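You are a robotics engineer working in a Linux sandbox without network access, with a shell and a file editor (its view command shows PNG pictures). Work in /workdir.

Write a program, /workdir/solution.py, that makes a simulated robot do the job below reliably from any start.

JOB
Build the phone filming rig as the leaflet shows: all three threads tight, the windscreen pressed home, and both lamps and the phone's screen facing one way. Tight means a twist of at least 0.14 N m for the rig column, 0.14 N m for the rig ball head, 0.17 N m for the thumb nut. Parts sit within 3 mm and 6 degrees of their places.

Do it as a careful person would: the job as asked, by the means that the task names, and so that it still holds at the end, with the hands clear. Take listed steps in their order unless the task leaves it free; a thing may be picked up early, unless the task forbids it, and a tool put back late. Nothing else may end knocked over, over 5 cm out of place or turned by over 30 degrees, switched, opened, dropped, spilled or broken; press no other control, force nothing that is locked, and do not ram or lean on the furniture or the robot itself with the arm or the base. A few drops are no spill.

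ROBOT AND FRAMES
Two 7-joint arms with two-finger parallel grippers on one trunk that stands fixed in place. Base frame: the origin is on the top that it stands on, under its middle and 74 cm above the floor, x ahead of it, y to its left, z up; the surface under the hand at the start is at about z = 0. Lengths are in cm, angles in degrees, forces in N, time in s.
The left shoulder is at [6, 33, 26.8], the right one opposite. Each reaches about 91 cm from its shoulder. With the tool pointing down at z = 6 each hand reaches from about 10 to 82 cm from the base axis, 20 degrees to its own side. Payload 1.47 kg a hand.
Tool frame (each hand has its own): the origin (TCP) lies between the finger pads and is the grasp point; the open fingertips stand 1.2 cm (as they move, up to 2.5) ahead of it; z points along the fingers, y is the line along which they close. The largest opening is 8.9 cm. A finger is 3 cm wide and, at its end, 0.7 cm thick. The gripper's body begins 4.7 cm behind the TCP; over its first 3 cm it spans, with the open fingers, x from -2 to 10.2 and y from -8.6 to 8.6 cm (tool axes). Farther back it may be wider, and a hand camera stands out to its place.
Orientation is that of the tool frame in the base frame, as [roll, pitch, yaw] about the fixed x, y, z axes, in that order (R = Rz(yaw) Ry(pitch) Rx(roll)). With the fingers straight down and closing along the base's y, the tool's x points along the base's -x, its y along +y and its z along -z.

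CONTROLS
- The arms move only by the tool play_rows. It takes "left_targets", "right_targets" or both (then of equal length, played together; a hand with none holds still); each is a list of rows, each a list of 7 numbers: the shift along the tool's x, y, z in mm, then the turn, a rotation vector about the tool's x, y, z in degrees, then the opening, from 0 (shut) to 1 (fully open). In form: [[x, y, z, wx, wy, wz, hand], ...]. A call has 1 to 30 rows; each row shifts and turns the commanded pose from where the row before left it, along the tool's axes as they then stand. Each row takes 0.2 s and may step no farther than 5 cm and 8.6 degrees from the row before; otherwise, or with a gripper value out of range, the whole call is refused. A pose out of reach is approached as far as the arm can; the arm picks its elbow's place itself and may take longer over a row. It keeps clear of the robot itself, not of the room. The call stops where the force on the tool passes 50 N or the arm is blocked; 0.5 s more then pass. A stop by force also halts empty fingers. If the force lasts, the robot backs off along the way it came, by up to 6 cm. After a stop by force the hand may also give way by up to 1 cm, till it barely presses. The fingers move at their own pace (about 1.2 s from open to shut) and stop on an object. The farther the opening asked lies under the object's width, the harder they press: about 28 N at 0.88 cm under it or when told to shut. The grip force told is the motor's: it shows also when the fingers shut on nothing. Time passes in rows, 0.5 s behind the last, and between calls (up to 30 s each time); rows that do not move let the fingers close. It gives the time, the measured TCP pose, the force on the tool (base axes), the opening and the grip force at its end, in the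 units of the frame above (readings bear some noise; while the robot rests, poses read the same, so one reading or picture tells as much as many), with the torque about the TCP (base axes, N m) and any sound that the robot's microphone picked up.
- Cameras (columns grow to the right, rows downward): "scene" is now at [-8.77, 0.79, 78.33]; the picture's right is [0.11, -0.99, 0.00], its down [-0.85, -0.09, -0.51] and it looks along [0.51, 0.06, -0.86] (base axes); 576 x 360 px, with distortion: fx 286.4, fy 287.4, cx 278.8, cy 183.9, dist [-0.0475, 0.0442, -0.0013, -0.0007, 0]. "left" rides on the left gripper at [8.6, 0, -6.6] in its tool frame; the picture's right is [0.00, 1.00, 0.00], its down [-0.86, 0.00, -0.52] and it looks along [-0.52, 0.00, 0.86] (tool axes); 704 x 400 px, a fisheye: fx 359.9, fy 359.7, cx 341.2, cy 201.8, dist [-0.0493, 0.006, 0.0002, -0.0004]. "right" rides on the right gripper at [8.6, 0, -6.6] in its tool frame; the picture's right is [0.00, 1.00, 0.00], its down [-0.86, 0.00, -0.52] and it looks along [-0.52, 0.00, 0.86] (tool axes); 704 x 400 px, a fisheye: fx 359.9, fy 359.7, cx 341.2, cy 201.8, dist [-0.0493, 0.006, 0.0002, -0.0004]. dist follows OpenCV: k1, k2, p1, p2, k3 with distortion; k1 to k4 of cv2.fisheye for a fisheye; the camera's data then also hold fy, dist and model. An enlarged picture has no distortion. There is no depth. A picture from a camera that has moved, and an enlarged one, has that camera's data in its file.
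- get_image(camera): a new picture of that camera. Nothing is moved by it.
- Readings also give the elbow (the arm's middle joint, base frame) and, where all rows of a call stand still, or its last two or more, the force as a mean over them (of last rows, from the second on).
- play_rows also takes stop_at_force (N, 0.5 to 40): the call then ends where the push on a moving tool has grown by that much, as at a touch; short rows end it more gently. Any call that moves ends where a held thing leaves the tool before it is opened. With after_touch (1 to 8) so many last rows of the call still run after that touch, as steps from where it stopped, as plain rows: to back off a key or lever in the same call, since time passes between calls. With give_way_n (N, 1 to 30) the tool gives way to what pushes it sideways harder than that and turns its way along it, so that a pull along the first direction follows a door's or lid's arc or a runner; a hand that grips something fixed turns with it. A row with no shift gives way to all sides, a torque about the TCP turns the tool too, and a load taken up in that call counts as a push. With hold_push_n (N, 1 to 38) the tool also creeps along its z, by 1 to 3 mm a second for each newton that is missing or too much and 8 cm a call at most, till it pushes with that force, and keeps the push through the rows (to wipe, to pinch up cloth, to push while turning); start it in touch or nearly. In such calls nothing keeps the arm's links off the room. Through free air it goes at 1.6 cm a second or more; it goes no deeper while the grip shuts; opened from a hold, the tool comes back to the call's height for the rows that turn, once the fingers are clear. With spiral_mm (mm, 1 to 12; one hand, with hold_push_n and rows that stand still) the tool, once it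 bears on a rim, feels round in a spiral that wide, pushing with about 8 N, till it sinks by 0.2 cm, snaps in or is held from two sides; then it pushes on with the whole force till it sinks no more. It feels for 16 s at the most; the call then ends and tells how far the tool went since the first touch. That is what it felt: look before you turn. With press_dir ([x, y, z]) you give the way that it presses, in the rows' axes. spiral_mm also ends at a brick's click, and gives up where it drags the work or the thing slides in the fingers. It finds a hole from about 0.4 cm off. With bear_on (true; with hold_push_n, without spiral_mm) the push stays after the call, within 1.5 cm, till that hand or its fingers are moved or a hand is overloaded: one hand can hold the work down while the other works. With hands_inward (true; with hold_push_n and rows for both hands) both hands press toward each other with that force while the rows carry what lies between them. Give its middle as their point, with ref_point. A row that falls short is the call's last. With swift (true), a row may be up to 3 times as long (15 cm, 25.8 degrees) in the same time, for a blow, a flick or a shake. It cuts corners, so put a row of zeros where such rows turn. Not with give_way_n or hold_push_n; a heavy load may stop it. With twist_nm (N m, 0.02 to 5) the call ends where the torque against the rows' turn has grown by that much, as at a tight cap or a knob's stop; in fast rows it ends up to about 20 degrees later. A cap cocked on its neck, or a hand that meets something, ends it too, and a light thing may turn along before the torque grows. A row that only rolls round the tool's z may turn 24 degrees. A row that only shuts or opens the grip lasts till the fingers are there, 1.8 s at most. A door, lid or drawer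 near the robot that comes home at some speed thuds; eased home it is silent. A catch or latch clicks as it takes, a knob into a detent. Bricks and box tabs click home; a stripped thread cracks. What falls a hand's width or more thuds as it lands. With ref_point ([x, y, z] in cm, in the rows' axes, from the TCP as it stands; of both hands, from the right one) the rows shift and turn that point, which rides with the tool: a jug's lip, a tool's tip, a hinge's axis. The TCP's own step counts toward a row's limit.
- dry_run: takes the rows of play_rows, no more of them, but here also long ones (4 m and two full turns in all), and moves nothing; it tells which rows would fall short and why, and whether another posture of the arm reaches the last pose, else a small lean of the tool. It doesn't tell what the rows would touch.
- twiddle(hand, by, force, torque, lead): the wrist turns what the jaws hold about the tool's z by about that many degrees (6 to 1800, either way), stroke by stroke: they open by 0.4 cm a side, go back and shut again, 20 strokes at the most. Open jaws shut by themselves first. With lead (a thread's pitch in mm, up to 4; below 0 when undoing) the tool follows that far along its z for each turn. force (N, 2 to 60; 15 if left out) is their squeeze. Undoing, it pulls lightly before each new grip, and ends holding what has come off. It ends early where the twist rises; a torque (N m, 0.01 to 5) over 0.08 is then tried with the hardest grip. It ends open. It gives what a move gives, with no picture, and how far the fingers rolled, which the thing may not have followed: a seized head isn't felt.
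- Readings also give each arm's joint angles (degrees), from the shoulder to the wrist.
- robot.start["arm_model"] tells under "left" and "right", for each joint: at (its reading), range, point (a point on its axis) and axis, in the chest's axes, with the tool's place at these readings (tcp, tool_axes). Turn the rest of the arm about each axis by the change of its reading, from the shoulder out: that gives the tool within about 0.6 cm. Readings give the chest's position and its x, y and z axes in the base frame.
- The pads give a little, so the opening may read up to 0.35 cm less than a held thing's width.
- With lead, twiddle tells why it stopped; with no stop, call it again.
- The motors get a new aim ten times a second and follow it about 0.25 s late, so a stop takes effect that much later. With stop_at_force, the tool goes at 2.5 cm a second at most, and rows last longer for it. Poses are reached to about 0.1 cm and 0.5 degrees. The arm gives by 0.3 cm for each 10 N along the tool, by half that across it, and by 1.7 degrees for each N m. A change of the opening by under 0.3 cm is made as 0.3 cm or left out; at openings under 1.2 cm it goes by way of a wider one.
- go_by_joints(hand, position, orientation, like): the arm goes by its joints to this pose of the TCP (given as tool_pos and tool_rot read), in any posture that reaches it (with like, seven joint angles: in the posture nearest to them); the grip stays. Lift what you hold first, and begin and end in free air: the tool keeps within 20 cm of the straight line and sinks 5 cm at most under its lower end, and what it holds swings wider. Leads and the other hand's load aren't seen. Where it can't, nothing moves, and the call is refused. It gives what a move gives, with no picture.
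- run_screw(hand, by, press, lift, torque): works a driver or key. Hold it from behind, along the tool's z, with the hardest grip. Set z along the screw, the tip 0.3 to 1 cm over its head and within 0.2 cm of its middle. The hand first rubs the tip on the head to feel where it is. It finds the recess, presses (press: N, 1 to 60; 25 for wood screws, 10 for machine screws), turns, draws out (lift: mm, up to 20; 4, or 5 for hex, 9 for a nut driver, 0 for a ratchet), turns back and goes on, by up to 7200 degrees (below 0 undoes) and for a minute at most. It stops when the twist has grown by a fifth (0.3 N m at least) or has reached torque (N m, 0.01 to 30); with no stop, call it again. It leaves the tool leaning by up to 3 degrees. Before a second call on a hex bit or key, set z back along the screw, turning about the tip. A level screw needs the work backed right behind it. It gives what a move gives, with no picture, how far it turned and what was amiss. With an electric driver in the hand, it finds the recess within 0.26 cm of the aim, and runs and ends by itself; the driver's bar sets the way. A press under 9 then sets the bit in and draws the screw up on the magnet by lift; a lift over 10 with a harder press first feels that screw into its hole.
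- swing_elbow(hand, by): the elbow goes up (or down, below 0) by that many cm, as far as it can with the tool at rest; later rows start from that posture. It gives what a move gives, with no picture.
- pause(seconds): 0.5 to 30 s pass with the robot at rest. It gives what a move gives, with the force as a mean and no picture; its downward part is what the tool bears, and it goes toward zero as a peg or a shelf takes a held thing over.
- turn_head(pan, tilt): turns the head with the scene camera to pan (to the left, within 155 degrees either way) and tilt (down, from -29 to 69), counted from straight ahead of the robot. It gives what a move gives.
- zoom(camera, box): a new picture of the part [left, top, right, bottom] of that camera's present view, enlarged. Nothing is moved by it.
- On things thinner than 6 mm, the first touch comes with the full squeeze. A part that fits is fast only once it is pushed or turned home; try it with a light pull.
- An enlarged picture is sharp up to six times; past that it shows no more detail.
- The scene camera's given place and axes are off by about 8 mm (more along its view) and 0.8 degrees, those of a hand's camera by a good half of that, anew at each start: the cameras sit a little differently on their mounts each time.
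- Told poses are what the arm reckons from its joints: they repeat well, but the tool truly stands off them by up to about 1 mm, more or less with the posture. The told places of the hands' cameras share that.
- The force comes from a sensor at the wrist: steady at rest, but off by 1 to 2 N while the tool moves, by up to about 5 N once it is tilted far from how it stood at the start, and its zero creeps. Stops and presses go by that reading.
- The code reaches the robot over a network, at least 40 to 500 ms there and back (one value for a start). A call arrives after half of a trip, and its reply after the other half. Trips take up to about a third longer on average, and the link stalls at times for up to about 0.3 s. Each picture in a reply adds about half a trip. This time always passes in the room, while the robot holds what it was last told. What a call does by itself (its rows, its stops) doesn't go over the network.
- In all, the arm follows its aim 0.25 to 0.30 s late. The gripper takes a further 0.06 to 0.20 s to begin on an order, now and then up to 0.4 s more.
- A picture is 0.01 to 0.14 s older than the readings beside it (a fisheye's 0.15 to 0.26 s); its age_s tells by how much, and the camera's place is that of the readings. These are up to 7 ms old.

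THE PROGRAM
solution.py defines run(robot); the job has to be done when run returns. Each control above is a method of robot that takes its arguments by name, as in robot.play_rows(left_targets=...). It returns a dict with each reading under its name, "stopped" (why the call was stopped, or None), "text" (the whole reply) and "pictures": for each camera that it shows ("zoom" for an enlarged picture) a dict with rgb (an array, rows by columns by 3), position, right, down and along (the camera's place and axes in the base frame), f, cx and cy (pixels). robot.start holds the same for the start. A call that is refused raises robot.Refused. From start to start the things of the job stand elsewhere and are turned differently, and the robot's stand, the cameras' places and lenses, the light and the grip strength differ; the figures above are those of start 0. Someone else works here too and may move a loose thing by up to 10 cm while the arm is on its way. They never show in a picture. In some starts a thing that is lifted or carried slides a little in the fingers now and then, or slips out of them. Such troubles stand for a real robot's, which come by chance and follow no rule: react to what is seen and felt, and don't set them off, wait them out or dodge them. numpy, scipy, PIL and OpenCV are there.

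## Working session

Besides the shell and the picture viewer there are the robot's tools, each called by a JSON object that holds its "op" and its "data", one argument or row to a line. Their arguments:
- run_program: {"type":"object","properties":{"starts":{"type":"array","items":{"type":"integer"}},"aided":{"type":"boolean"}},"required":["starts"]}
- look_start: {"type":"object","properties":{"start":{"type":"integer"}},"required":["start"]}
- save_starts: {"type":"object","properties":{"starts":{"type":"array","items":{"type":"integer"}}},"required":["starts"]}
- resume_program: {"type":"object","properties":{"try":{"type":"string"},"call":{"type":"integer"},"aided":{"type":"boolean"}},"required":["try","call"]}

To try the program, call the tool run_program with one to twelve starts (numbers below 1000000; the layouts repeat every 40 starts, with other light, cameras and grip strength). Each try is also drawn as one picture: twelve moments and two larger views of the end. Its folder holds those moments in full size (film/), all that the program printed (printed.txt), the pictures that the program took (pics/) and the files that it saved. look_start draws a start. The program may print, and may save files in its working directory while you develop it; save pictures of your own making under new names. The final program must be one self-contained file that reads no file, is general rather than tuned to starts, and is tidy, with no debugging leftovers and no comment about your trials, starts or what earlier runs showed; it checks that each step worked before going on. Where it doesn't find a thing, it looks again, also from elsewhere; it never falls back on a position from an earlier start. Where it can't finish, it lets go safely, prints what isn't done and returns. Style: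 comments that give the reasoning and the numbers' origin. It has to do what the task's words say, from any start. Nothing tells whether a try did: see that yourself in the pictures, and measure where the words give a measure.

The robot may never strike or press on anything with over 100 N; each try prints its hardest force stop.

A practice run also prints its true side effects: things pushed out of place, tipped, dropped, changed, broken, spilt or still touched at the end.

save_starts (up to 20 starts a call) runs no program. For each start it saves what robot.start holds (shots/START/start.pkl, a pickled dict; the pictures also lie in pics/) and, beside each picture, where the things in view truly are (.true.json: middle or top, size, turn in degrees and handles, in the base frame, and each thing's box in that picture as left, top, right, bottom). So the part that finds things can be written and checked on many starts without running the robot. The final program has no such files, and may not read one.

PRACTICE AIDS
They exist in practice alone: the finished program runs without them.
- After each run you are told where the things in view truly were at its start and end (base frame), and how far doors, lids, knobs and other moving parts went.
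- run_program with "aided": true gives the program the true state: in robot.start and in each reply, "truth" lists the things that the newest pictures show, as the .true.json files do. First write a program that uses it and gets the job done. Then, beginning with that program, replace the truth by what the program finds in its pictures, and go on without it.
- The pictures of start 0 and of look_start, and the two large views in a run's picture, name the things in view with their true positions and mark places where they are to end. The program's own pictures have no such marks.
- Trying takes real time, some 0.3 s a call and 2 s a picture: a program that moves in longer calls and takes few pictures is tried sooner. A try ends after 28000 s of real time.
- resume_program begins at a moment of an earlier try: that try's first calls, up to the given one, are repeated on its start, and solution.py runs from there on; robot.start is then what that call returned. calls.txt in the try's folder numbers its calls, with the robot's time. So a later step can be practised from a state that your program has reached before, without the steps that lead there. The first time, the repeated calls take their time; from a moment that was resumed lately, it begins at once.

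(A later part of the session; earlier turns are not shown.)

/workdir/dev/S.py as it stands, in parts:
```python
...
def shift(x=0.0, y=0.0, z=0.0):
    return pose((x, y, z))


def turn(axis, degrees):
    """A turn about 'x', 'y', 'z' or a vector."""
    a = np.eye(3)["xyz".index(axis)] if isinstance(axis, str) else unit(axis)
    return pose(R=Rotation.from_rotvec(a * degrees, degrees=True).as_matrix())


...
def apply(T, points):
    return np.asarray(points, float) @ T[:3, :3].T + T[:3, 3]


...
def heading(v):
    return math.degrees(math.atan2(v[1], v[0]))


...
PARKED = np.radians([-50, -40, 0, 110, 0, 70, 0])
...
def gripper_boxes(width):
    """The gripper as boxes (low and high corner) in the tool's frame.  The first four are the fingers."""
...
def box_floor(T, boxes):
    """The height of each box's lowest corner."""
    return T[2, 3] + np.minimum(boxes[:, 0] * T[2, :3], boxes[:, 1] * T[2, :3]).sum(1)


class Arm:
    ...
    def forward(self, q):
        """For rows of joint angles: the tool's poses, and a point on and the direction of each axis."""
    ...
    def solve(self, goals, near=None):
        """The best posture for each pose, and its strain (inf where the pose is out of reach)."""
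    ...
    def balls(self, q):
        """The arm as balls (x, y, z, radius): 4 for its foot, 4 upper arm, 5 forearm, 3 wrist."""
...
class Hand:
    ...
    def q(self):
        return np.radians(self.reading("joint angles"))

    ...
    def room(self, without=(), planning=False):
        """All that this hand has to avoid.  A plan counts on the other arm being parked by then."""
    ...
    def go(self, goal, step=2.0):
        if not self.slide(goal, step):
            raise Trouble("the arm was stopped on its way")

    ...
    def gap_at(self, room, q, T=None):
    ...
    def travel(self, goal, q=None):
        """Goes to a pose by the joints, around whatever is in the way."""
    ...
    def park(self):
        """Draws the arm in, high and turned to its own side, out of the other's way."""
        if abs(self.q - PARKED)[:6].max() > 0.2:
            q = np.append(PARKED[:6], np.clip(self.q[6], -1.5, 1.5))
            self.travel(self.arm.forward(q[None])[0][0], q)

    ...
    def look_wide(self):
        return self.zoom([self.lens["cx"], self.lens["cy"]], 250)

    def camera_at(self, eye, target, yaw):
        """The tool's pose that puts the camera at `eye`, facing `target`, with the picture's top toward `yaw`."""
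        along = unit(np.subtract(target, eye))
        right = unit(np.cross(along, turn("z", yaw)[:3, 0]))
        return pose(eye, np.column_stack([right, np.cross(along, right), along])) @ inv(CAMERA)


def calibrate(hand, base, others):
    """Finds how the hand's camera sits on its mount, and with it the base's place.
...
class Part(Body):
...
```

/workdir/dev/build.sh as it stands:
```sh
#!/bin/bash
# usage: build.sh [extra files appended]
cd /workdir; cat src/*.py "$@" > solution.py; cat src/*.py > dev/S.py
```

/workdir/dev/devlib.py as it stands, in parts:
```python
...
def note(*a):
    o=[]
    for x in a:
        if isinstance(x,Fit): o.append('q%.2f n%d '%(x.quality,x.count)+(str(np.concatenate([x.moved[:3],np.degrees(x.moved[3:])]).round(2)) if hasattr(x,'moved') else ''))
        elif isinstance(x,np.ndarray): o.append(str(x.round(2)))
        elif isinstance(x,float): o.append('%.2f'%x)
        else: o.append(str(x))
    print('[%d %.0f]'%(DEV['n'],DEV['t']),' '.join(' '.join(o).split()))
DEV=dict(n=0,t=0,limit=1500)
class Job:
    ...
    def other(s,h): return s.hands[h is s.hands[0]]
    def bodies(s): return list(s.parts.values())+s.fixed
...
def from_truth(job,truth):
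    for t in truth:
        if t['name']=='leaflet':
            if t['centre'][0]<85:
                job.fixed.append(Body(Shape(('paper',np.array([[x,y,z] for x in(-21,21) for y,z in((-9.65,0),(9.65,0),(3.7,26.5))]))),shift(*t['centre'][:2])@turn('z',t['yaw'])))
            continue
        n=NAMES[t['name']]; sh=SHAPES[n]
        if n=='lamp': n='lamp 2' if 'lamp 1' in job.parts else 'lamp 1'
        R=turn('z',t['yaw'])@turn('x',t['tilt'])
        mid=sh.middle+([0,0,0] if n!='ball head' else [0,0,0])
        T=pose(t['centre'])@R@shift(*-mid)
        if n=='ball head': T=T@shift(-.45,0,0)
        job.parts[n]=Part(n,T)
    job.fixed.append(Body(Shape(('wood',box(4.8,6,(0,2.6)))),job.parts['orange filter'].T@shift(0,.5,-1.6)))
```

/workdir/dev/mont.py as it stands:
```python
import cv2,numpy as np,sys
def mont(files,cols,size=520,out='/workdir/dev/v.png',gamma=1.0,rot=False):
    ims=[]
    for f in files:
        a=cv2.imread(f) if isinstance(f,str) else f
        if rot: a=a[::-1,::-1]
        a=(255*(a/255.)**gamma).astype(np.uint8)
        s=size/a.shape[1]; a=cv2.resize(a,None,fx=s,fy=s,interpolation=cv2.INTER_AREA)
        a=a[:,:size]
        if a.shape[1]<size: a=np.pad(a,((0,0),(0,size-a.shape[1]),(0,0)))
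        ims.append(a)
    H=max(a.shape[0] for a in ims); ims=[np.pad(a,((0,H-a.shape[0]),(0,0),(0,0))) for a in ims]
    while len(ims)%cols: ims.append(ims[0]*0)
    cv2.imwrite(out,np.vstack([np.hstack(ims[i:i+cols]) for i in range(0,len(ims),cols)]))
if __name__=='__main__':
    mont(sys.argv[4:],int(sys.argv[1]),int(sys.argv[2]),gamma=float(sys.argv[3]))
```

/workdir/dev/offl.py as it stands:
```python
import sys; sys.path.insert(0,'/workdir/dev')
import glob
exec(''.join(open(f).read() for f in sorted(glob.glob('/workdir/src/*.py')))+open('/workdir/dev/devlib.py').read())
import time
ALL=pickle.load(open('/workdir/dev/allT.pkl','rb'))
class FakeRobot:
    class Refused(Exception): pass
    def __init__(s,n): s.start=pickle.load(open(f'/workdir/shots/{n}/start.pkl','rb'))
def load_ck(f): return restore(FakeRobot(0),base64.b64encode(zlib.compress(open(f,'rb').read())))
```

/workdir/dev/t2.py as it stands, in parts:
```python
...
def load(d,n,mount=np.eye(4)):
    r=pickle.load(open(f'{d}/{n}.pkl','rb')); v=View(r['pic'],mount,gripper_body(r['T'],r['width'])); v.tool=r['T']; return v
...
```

View /workdir/dev/v.png

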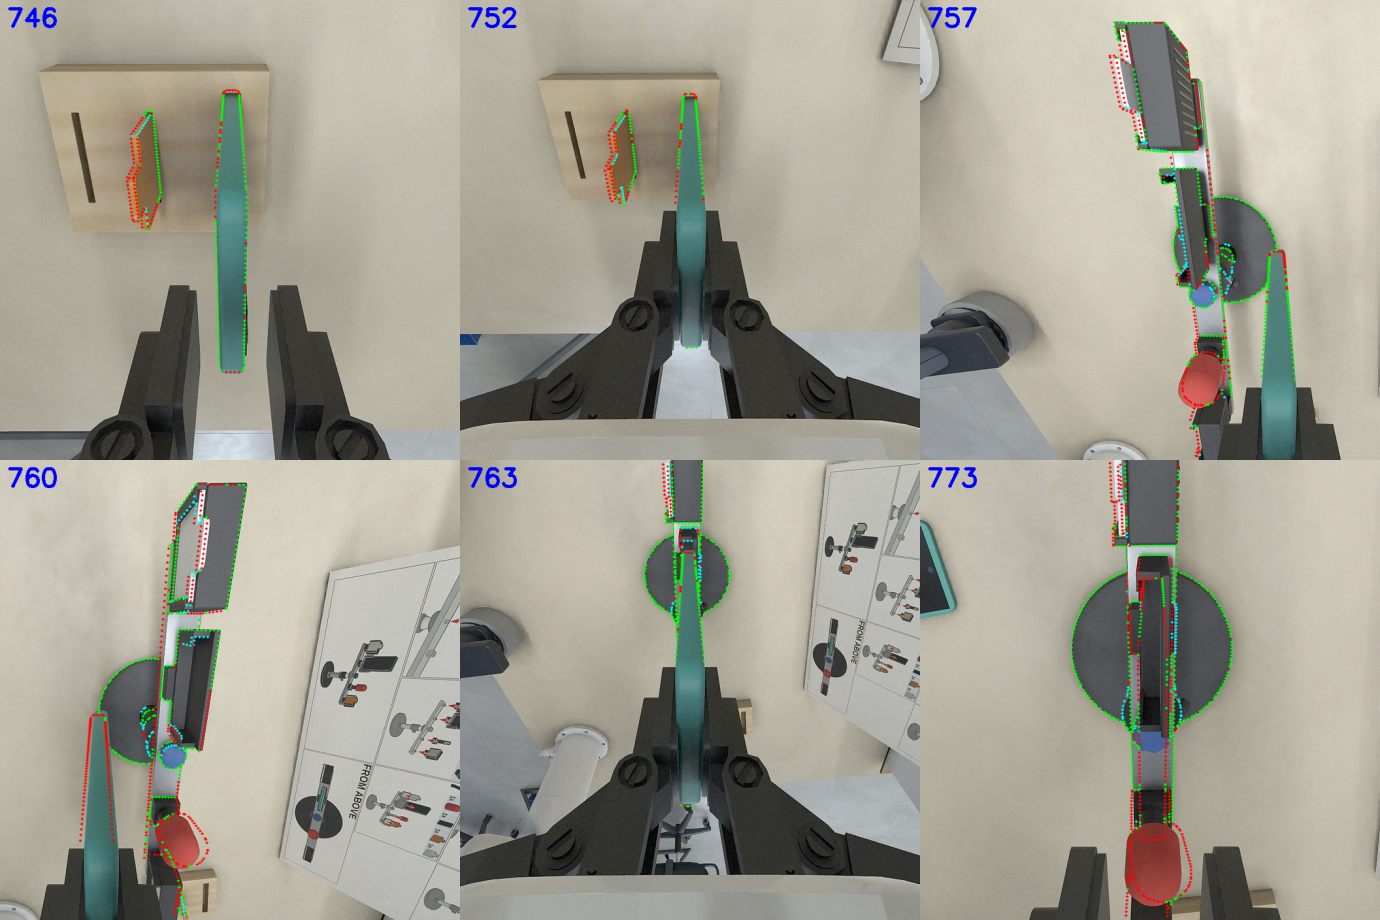

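```bash
cd /workdir && python3 dev/pv.py 018 3 460 589 595 604 607 625 696 2>&1 | tail -3; python3 - <<'EOF'
import pickle
for n in (589,595,601,604,607,625): print(n,pickle.load(open(f'/workdir/runs/018_start0/p{n:04d}.pkl','rb'))['width'])
EOF
sed -n 590,612p runs/018_start0/calls.txt
```

```text
589 5.2
595 2.88
601 2.88
604 2.88
607 2.88
625 5.2
590 1155.6 s play_rows
591 1157.9 s play_rows
592 1159.4 s play_rows
593 1160.6 s pause
594 1161.7 s pause
595 1161.9 s zoom
596 1163.7 s play_rows
597 1164.9 s pause
598 1166.2 s go_by_joints
599 1167.6 s go_by_joints
600 1168.8 s pause
601 1169.0 s zoom
602 1171.1 s go_by_joints
603 1172.3 s pause
604 1172.4 s zoom
605 1174.5 s go_by_joints
606 1175.7 s pause
607 1175.9 s zoom
608 1176.9 s play_rows
609 1178.1 s pause
610 1179.2 s play_rows
611 1180.3 s pause
612 1181.4 s play_rows
```

View /workdir/dev/v.png

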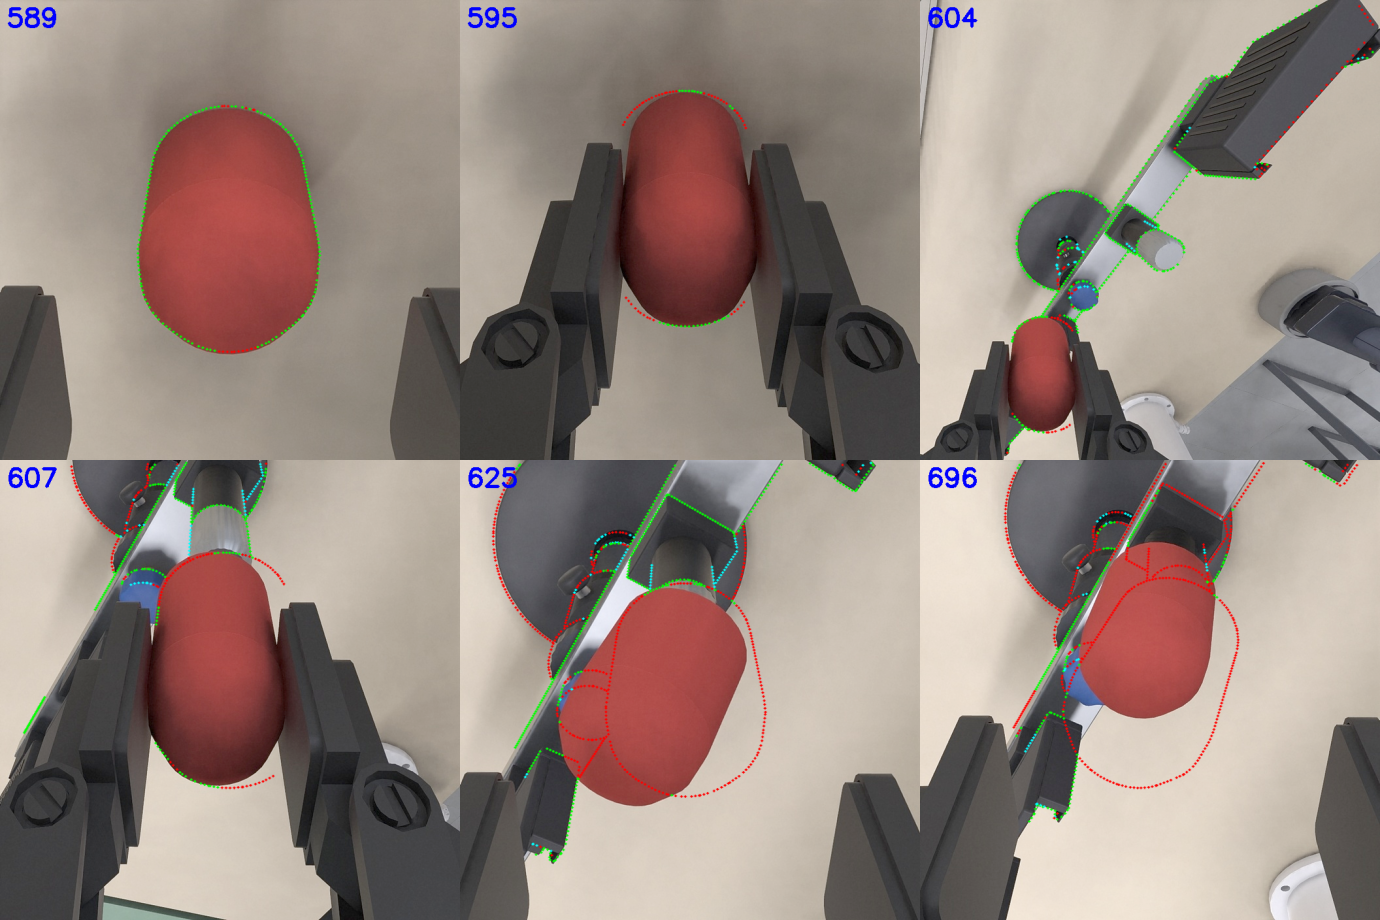

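```bash
cd /workdir
cat dev/exp_data.py | sed -n 1,44p | cut -c1-220; python3 - <<'EOF'
import sys; sys.path.insert(0,'dev')
import pickle,numpy as np
from mont import mont
ims=[]
for n in ('left0','left1','left2','right0','right1','right2'):
    r=pickle.load(open(f'runs/010_start47/survey_{n}.pkl','rb')); p=r['pic']; print(p['rgb'].shape,p['f'],p['cx'],p['cy'],p['position'],p['along']); ims.append(p['rgb'][...,::-1])
mont(ims,3,560)
EOF
```

```text
import pickle
class Job:
    def __init__(s,robot):
        s.robot=robot; s.readings=dict(robot.start); s.things=[]; s.hands={h:Hand(s,h) for h in('left','right')}
    def other(s,h): return s.hands['left' if h.side=='right' else 'right']
    def bodies(s): return s.things
    def call(s,name,**kw):
        try: r=getattr(s.robot,name)(**kw)
        except s.robot.Refused as e: print('REFUSED',name,kw,e); raise
        if 'left_tool_pos' in r: s.readings=r
        if 'pictures' in r and 'zoom' in r['pictures']: s.pic=r['pictures']['zoom']
        return r
def keep(job,h,name):
    pickle.dump(dict(pic=job.pic,T=h.T,width=h.width,side=h.side,q=h.q),open(name+'.pkl','wb'))
def run(robot):
    job=Job(robot); T={}
    for t in robot.start['truth']: T[t['name']+('2' if t['name'] in T else '')]=t
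    for n,t in T.items():
        sx,sy,sz=t['size']
        if t['tilt']>45: sx=sy=sz; sz=4
        job.things.append(Body(Shape(('black',box(sx/2,sy/2,sz/2))),pose(t['centre'])@turn('z',t['yaw'])))
    L,R=job.hands['left'],job.hands['right']
    L.park();R.park()
    c=np.array([*T['weighted rig base']['centre'][:2],0])
    for h,sg in((L,1),(R,-1)):
        for k,(x,y) in enumerate(((40,8),(40,42),(22,10))):
            e=np.array([x,sg*y,48.]); out=heading(e-h.arm.shoulder)
            try: h.travel(h.camera_at(e,e*[1,1,0],out)); h.look_wide(); keep(job,h,f'survey_{h.side}{k}')
            except Trouble as ex: print('trouble',h.side,k,ex)
        out=heading(c-h.arm.shoulder)
        for k,(dx,dy,z,a) in enumerate(((0,0,24,-120),(0,0,24,0),(0,0,24,120),(0,0,13,120),(0,0,13,0),(0,0,13,-120),(-6,6,17,0),(0,-6,17,0))):
            g=pose(c+[0,0,z])@turn('z',out)@shift(dx,dy)@turn('z',a)@DOWN
            try: h.travel(g)
            except Trouble as ex: print('trouble',h.side,k,ex); continue
            h.look(apply(pose(c),SHAPES['base'].all_corners),1); keep(job,h,f'cal_{h.side}{k}')
        for w in (8.9,2.4):
            h.set_width(w); h.look(apply(h.T,gripper_boxes(w)[:2].reshape(-1,3)),.7); keep(job,h,f'fing_{h.side}{w}')
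        h.set_width(8.9)
        if h is L:
            for d in ((0,0,8),(0,0,-8),(3,0,0),(-3,0,0),(0,.1,0),(0,.1,0),(0,0,.05),(0,0,.05)):
                g=shift(*d)@h.T; h.slide(g); a=pose_twist(inv(g)@h.T); h.rest(); b=pose_twist(inv(g)@h.T); print(d,(a*[1,1,1,57,57,57]).round(2),(b*[1,1,1,57,57,57]).round(2),h.force)
        h.park()
    print('t',job.readings['t'])
(704, 704, 3) 341.2 351.9 351.9 [40.01  8.06 48.02] [ 0.0026 -0.0037 -1.    ]
(704, 704, 3) 341.2 351.9 351.9 [40.09 41.99 47.93] [-1.2e-03  3.0e-04 -1.0e+00]
(704, 704, 3) 341.2 351.9 351.9 [22.11 10.05 48.01] [-0.0023 -0.0045 -1.    ]
(704, 704, 3) 341.2 351.9 351.9 [40.19 -8.05 48.04] [-2.1e-03 -7.0e-04 -1.0e+00]
(704, 704, 3) 341.2 351.9 351.9 [ 40.22 -42.01  48.15] [-0.0026 -0.0025 -1.    ]
(704, 704, 3) 341.2 351.9 351.9 [22.13 -9.98 48.14] [-1.3e-03 -9.0e-04 -1.0e+00]
```

View /workdir/dev/v.png

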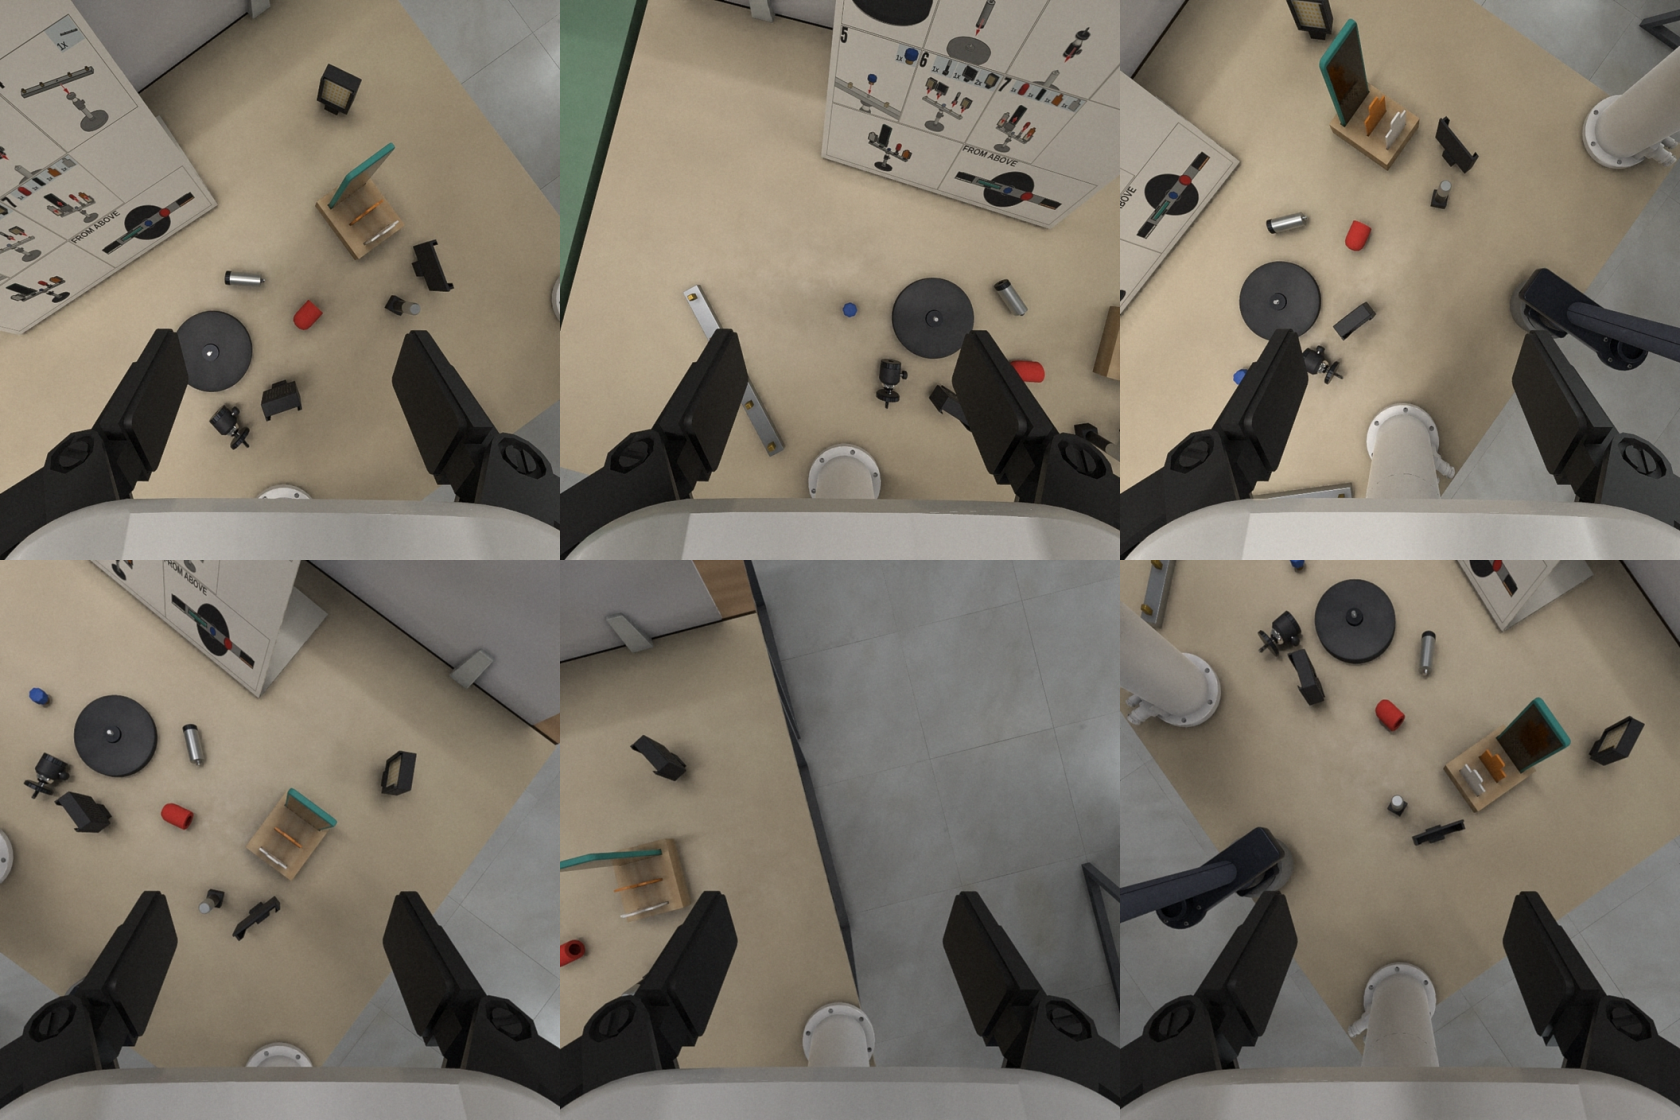

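```bash
cd /workdir && python3 - <<'EOF'
import sys; sys.path.insert(0,'dev')
import pickle,numpy as np,cv2
from mont import mont
A=pickle.load(open('dev/allT.pkl','rb'))
print(type(A),len(A)); 
ys=[]
for n in range(40):
    a=A[n]; a=a.values() if isinstance(a,dict) else a
    L=[t for t in a if t['name']=='leaflet' and t['centre'][0]<85]; B=[t for t in a if 'base' in t['name']]
    ys.append((n,L[0]['centre'][:2] if L else None,L[0]['yaw'] if L else None,B[0]['centre'][:2] if B else None))
for y in ys: print(y)
ims=[]
for n in (1,2,4,10,15,21,24,30,33):
    s=pickle.load(open(f'shots/{n}/start.pkl','rb')); im=s['pictures']['scene']['rgb'][...,::-1].copy(); cv2.putText(im,str(n),(5,30),0,1,(0,0,255),2); ims.append(im)
mont(ims,3,500)
EOF
```

```text
<class 'dict'> 40
(0, [68.6, -2.3], -90.0, [37.5, 5.5])
(1, [60.0, -11.1], -88.0, [27.5, -9.5])
(2, [63.7, 0.9], -91.0, [32.5, -4.5])
(3, [64.3, -4.3], -90.0, [37.5, -4.5])
(4, [68.9, -0.1], -92.0, [37.5, 5.5])
(5, [68.2, -2.0], -86.0, [37.5, 5.5])
(6, [68.2, -1.0], -90.0, [37.5, 5.5])
(7, [68.4, 30.1], -93.0, [37.5, 25.5])
(8, [69.8, -8.0], -88.0, [37.5, -4.5])
(9, [68.0, -11.4], -92.0, [37.5, -4.5])
(10, [63.9, -2.1], -96.0, [32.5, 0.5])
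(11, [61.8, 5.8], -86.0, [32.5, 10.5])
(12, [64.4, 21.5], -80.0, [37.5, 15.5])
(13, [68.4, 2.3], -83.0, [37.5, -4.5])
(14, [65.1, 11.0], -102.0, [37.5, 5.5])
(15, [70.0, -22.9], -92.0, [37.5, -24.5])
(16, [69.3, 6.5], -90.0, [37.5, 5.5])
(17, [66.4, -19.7], -92.0, [37.5, -14.5])
(18, [64.1, 16.2], -98.0, [37.5, 5.5])
(19, [66.4, 8.2], -89.0, [37.5, 5.5])
(20, [67.1, 6.2], -86.0, [37.5, -4.5])
(21, [60.3, -7.9], -134.0, [37.5, 12.7])
(22, [68.1, -3.6], -87.0, [37.5, 5.5])
(23, [62.7, -10.1], -98.0, [37.5, -14.5])
(24, [60.5, -14.2], -91.0, [37.5, -14.5])
(25, [67.8, 5.1], -85.0, [37.5, -4.5])
(26, [66.4, 0.4], -88.0, [37.5, -4.5])
(27, [68.9, -0.7], -92.0, [37.5, 5.5])
(28, [68.2, 3.7], -87.0, [37.5, -4.5])
(29, [67.5, -6.8], -92.0, [37.5, 5.5])
(30, [69.0, 5.5], -91.0, [37.5, 5.5])
(31, [67.7, 7.9], -91.0, [37.5, 5.5])
(32, [66.9, -9.5], -97.0, [37.5, -14.5])
(33, [69.0, -3.3], -92.0, [37.5, -9.5])
(34, [70.2, -2.0], -92.0, [37.5, 5.5])
(35, [68.7, 3.8], -90.0, [37.5, -4.5])
(36, [67.9, -7.5], -84.0, [37.5, -9.5])
(37, [60.1, -10.8], -83.0, [32.5, -9.5])
(38, [65.4, 7.9], -96.0, [37.5, 0.5])
(39, [69.5, 23.4], -93.0, [37.5, 15.5])
```

View /workdir/dev/v.png

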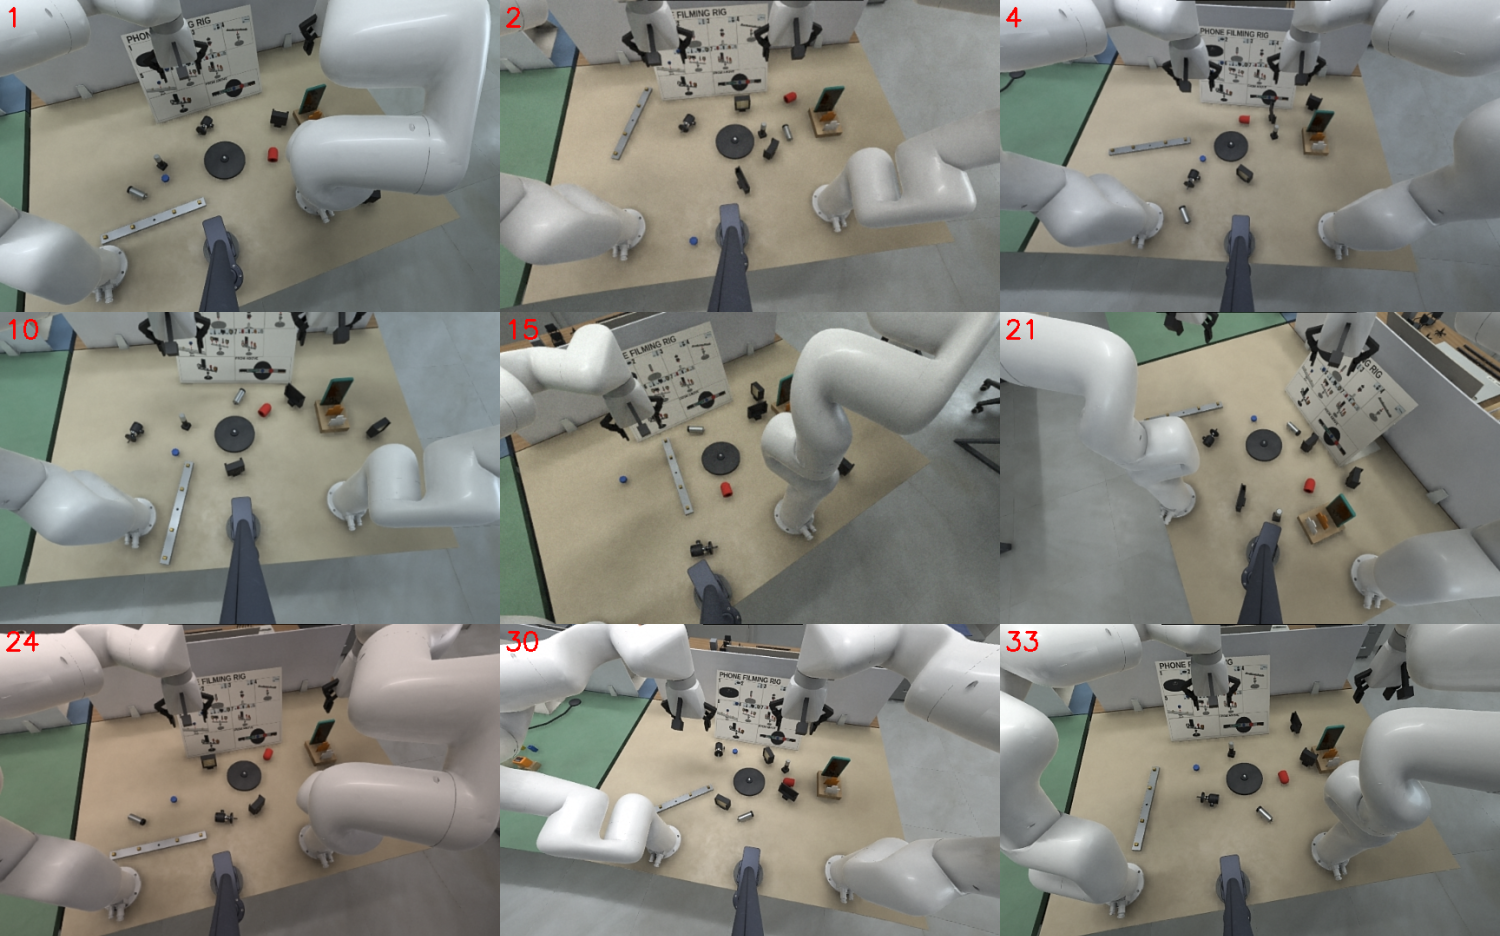

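```bash
cd /workdir && python3 - <<'EOF'
import sys; sys.path.insert(0,'dev')
from offl import *
from mont import mont
ims=[]
for n in (21,30,14,12):
    s=pickle.load(open(f'shots/{n}/start.pkl','rb')); p=s['pictures']['scene']; im=cv2.resize(p['rgb'][...,::-1],None,fx=1.4,fy=1.4)
    a=ALL[n]; a=a.values() if isinstance(a,dict) else a
    L=[t for t in a if t['name']=='leaflet' and t['centre'][0]<85][0]
    T=shift(*L['centre'][:2])@turn('z',L['yaw'])
    R=np.column_stack([p[k] for k in('right','down','along')]); K=np.array([[p['f'],0,p['cx']],[0,p.get('fy',p['f']),p['cy']],[0,0,1]])
    for y,z,c in ((12,0,(0,0,255)),(12,30,(0,255,0)),(12,40,(255,0,0))):
        P=(apply(T,[[x,y,z] for x in range(-80,81,4)])-p['position'])@R; P=P[(P[:,2]>5)&(abs(P[:,:2]/P[:,2:])<1.2).all(1)]
        uv=cv2.projectPoints(P,np.zeros(3),np.zeros(3),K,np.array(p['dist']))[0][:,0]*1.4
        for u in uv: cv2.circle(im,tuple(u.astype(int)),2,c,-1)
    ims.append(im); print(n,s['left_tool_pos'],s['right_tool_pos'])
mont(ims,2,800)
job=Job(FakeRobot(21))
for h in job.hands:
    T=h.arm.forward(PARKED[None])[0][0]; print(h.side,T[:3,3].round(1),T[:3,2].round(2),h.arm.balls(PARKED).round(0).tolist())
EOF
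```

```text
21 [47.3, 41.07, 32.17] [46.32, -0.34, 34.47]
30 [38.66, 25.4, 29.88] [38.56, -6.93, 34.3]
14 [39.49, 24.06, 31.57] [38.57, -6.67, 30.36]
12 [44.64, 46.23, 24.1] [53.13, -2.38, 31.6]
left [29.4 60.9 57.6] [ 0.41  0.49 -0.77] [[6.0, 33.0, 0.0, 6.0], [6.0, 33.0, 8.0, 6.0], [6.0, 33.0, 16.0, 6.0], [6.0, 33.0, 26.0, 8.0], [4.0, 30.0, 33.0, 8.0], [1.0, 27.0, 40.0, 8.0], [-1.0, 24.0, 46.0, 8.0], [-4.0, 22.0, 53.0, 8.0], [-5.0, 20.0, 60.0, 7.0], [-0.0, 26.0, 63.0, 6.0], [5.0, 32.0, 66.0, 6.0], [10.0, 38.0, 69.0, 6.0], [15.0, 44.0, 72.0, 6.0], [22.0, 52.0, 72.0, 4.0], [19.0, 49.0, 77.0, 5.0], [19.0, 48.0, 72.0, 5.0]]
right [ 29.4 -60.9  57.6] [ 0.41 -0.49 -0.77] [[6.0, -33.0, 0.0, 6.0], [6.0, -33.0, 8.0, 6.0], [6.0, -33.0, 16.0, 6.0], [6.0, -33.0, 26.0, 8.0], [4.0, -30.0, 33.0, 8.0], [1.0, -27.0, 40.0, 8.0], [-1.0, -24.0, 46.0, 8.0], [-4.0, -22.0, 53.0, 8.0], [-5.0, -20.0, 60.0, 7.0], [-0.0, -26.0, 63.0, 6.0], [5.0, -32.0, 66.0, 6.0], [10.0, -38.0, 69.0, 6.0], [15.0, -44.0, 72.0, 6.0], [22.0, -52.0, 72.0, 4.0], [19.0, -49.0, 77.0, 5.0], [19.0, -48.0, 72.0, 5.0]]
```

View /workdir/dev/v.png

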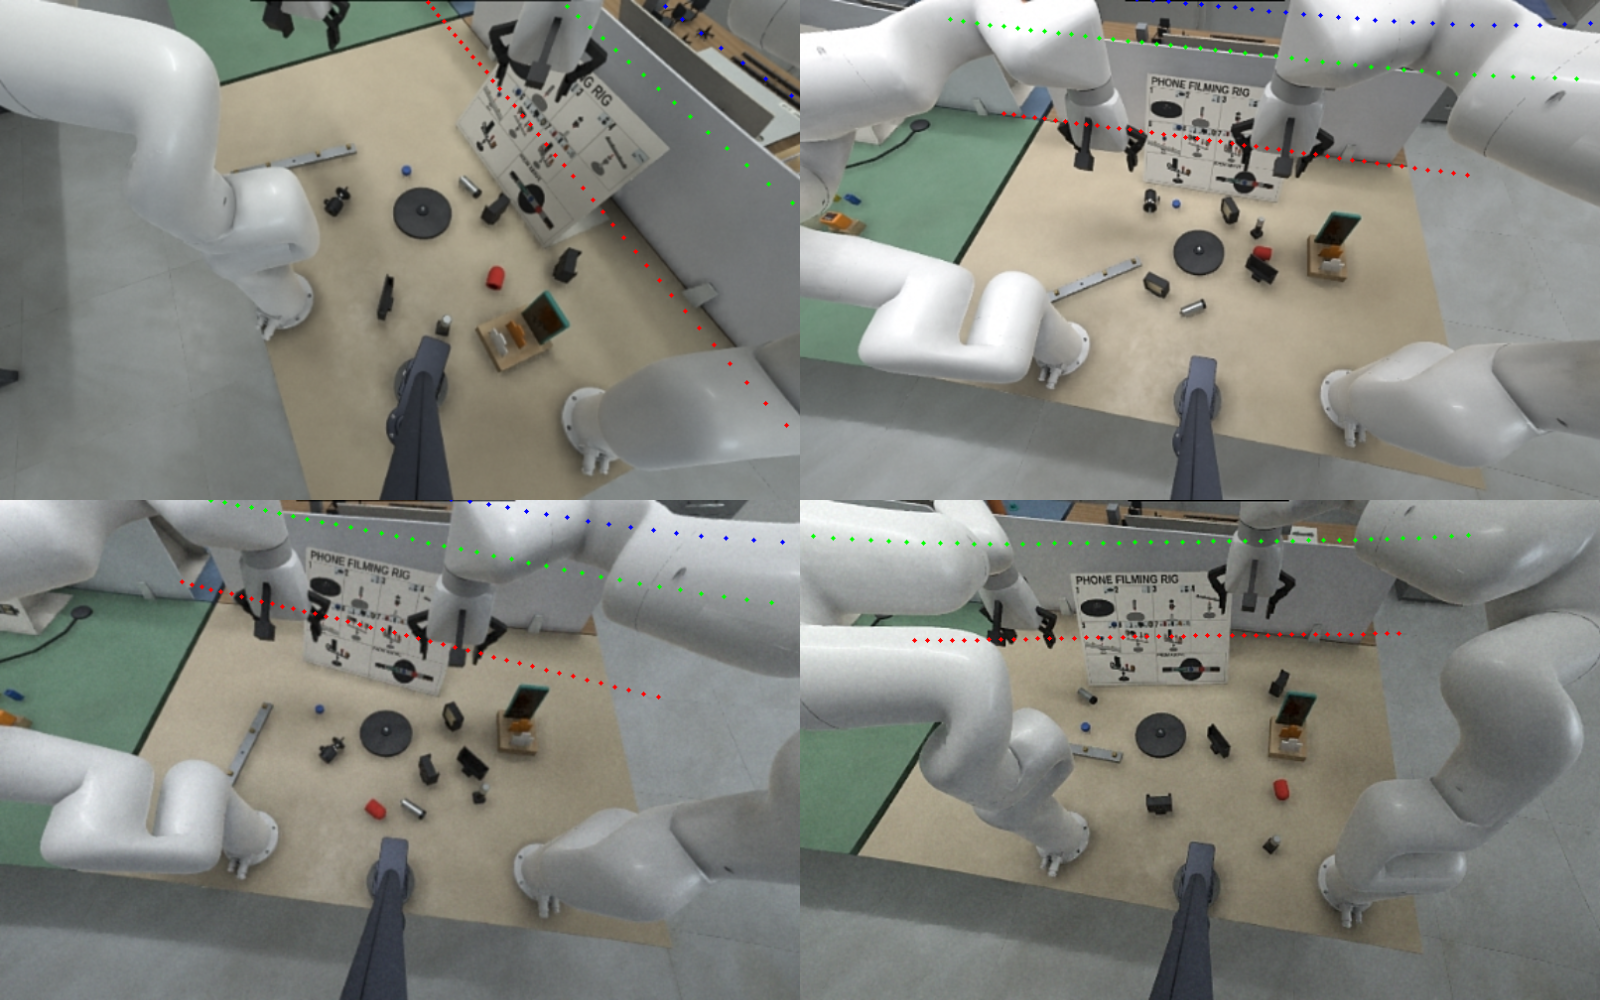

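```bash
cd /workdir && cat > dev/e8.py <<'EOF'
def run(robot):
    job=Job(robot); T={t['name']:t for t in robot.start['truth']}; DEV['limit']=300; out=[]
    for h in job.hands: h.go(shift(z=44-h.T[2,3])@h.T,3.5)
    for h in job.hands: h.park()
    for h,sg in zip(job.hands,(1,-1)):
        for x,y in ((8,62),(34,44),(36,10),(20,12)):
            e=np.array([x,sg*y,52.])
            try: h.travel(h.camera_at(e,e*[1,1,0],heading(e-h.arm.shoulder))); h.look_wide()
            except Trouble as ex: note('trouble',h.side,x,y,ex); continue
            out.append(dict(pic=job.pic,side=h.side,width=h.width,q=[g.q for g in job.hands]))
        h.park()
    from_truth(job,[t for t in robot.start['truth']]) if all(k in T for k in('orange lamp filter','leaflet')) else None
    base=job.parts.get('base') or Part('base',shift(*T['weighted rig base']['centre'][:2]))
    for h in job.hands: calibrate(h,base,[b for b in job.bodies() if b is not base]); h.park()
    pickle.dump(dict(views=out,mounts=[h.mount for h in job.hands]),open('survey.pkl','wb'))
EOF
dev/build.sh dev/devlib.py dev/e8.py; python3 - <<'EOF'
import sys; sys.path.insert(0,'dev')
from offl import *
job=Job(FakeRobot(21))
for h,sg in zip(job.hands,(1,-1)):
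    job.readings[job.other(h).side+'_joint angles']=np.degrees(PARKED); room=h.room()
    for x,y in ((8,62),(34,44),(36,10),(20,12)):
        e=np.array([x,sg*y,52.]); T=h.camera_at(e,e*[1,1,0],heading(e-h.arm.shoulder)); q,s=h.arm.solve([T]); print(np.degrees(q[0]).round(),s,h.gap_at(room,q[0]),box_floor(T,gripper_boxes(8.9)).min())
EOF
```

```text
[-86. -68.  -0. 143.   0.  74.  -0.] [0.0002944] -2.438914433873565 40.002248338481536
[-21. -66.  -0. 143.   0.  72.  -0.] [0.0002816] 5.0 40.002248338481536
[ 37. -50.  -0. 137.   0.  62.  -0.] [0.00019386] 5.0 40.002248338481536
[ 56. -75.  -0. 144.   0.  80.  -0.] [0.00034199] 5.0 40.002248338481536
[-86. -68.   0. 143.   0.  74.   0.] [0.00007842] -2.4616071854351453 40.002248338481536
[-21. -66.   0. 143.   0.  72.   0.] [0.00007212] 5.0 40.002248338481536
[ 38. -50.   0. 137.  -0.  62.   0.] [0.00003951] 5.0 40.002248338481536
[ 56. -75.   0. 144.   0.  80.   0.] [0.00010563] 5.0 40.002248338481536
```

```bash
cd /workdir && sed -i 's/((8,62),(34,44)/((14,68),(34,44)/' dev/e8.py && sed -i "s/^    from_truth(job,\[t for.*/    from_truth(job,robot.start['truth'])/" dev/e8.py && sed -i "s/^    job.fixed.append(Body(Shape(('wood'/    if 'orange filter' in job.parts: job.fixed.append(Body(Shape(('wood'/" dev/devlib.py && dev/build.sh dev/devlib.py dev/e8.py; python3 - <<'EOF'
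import sys; sys.path.insert(0,'dev')
from offl import *
job=Job(FakeRobot(21))
for h,sg in zip(job.hands,(1,-1)):
    job.readings[job.other(h).side+'_joint angles']=np.degrees(PARKED); room=h.room()
    for x,y in ((14,68),):
        e=np.array([x,sg*y,52.]); T=h.camera_at(e,e*[1,1,0],heading(e-h.arm.shoulder)); q,s=h.arm.solve([T]); print(np.degrees(q[0]).round(),s,h.gap_at(room,q[0]))
for n in range(40):
    names=[t['name'] for t in FakeRobot(n).start.get('truth',[])]
    if n==0: print(names)
EOF
```

```text
[-77. -54.  -0. 139.   0.  64.  -0.] [0.00021335] 1.934760078166244
[-77. -54.   0. 139.  -0.  64.   0.] [0.0000451] 1.9369775209801876
[]
```

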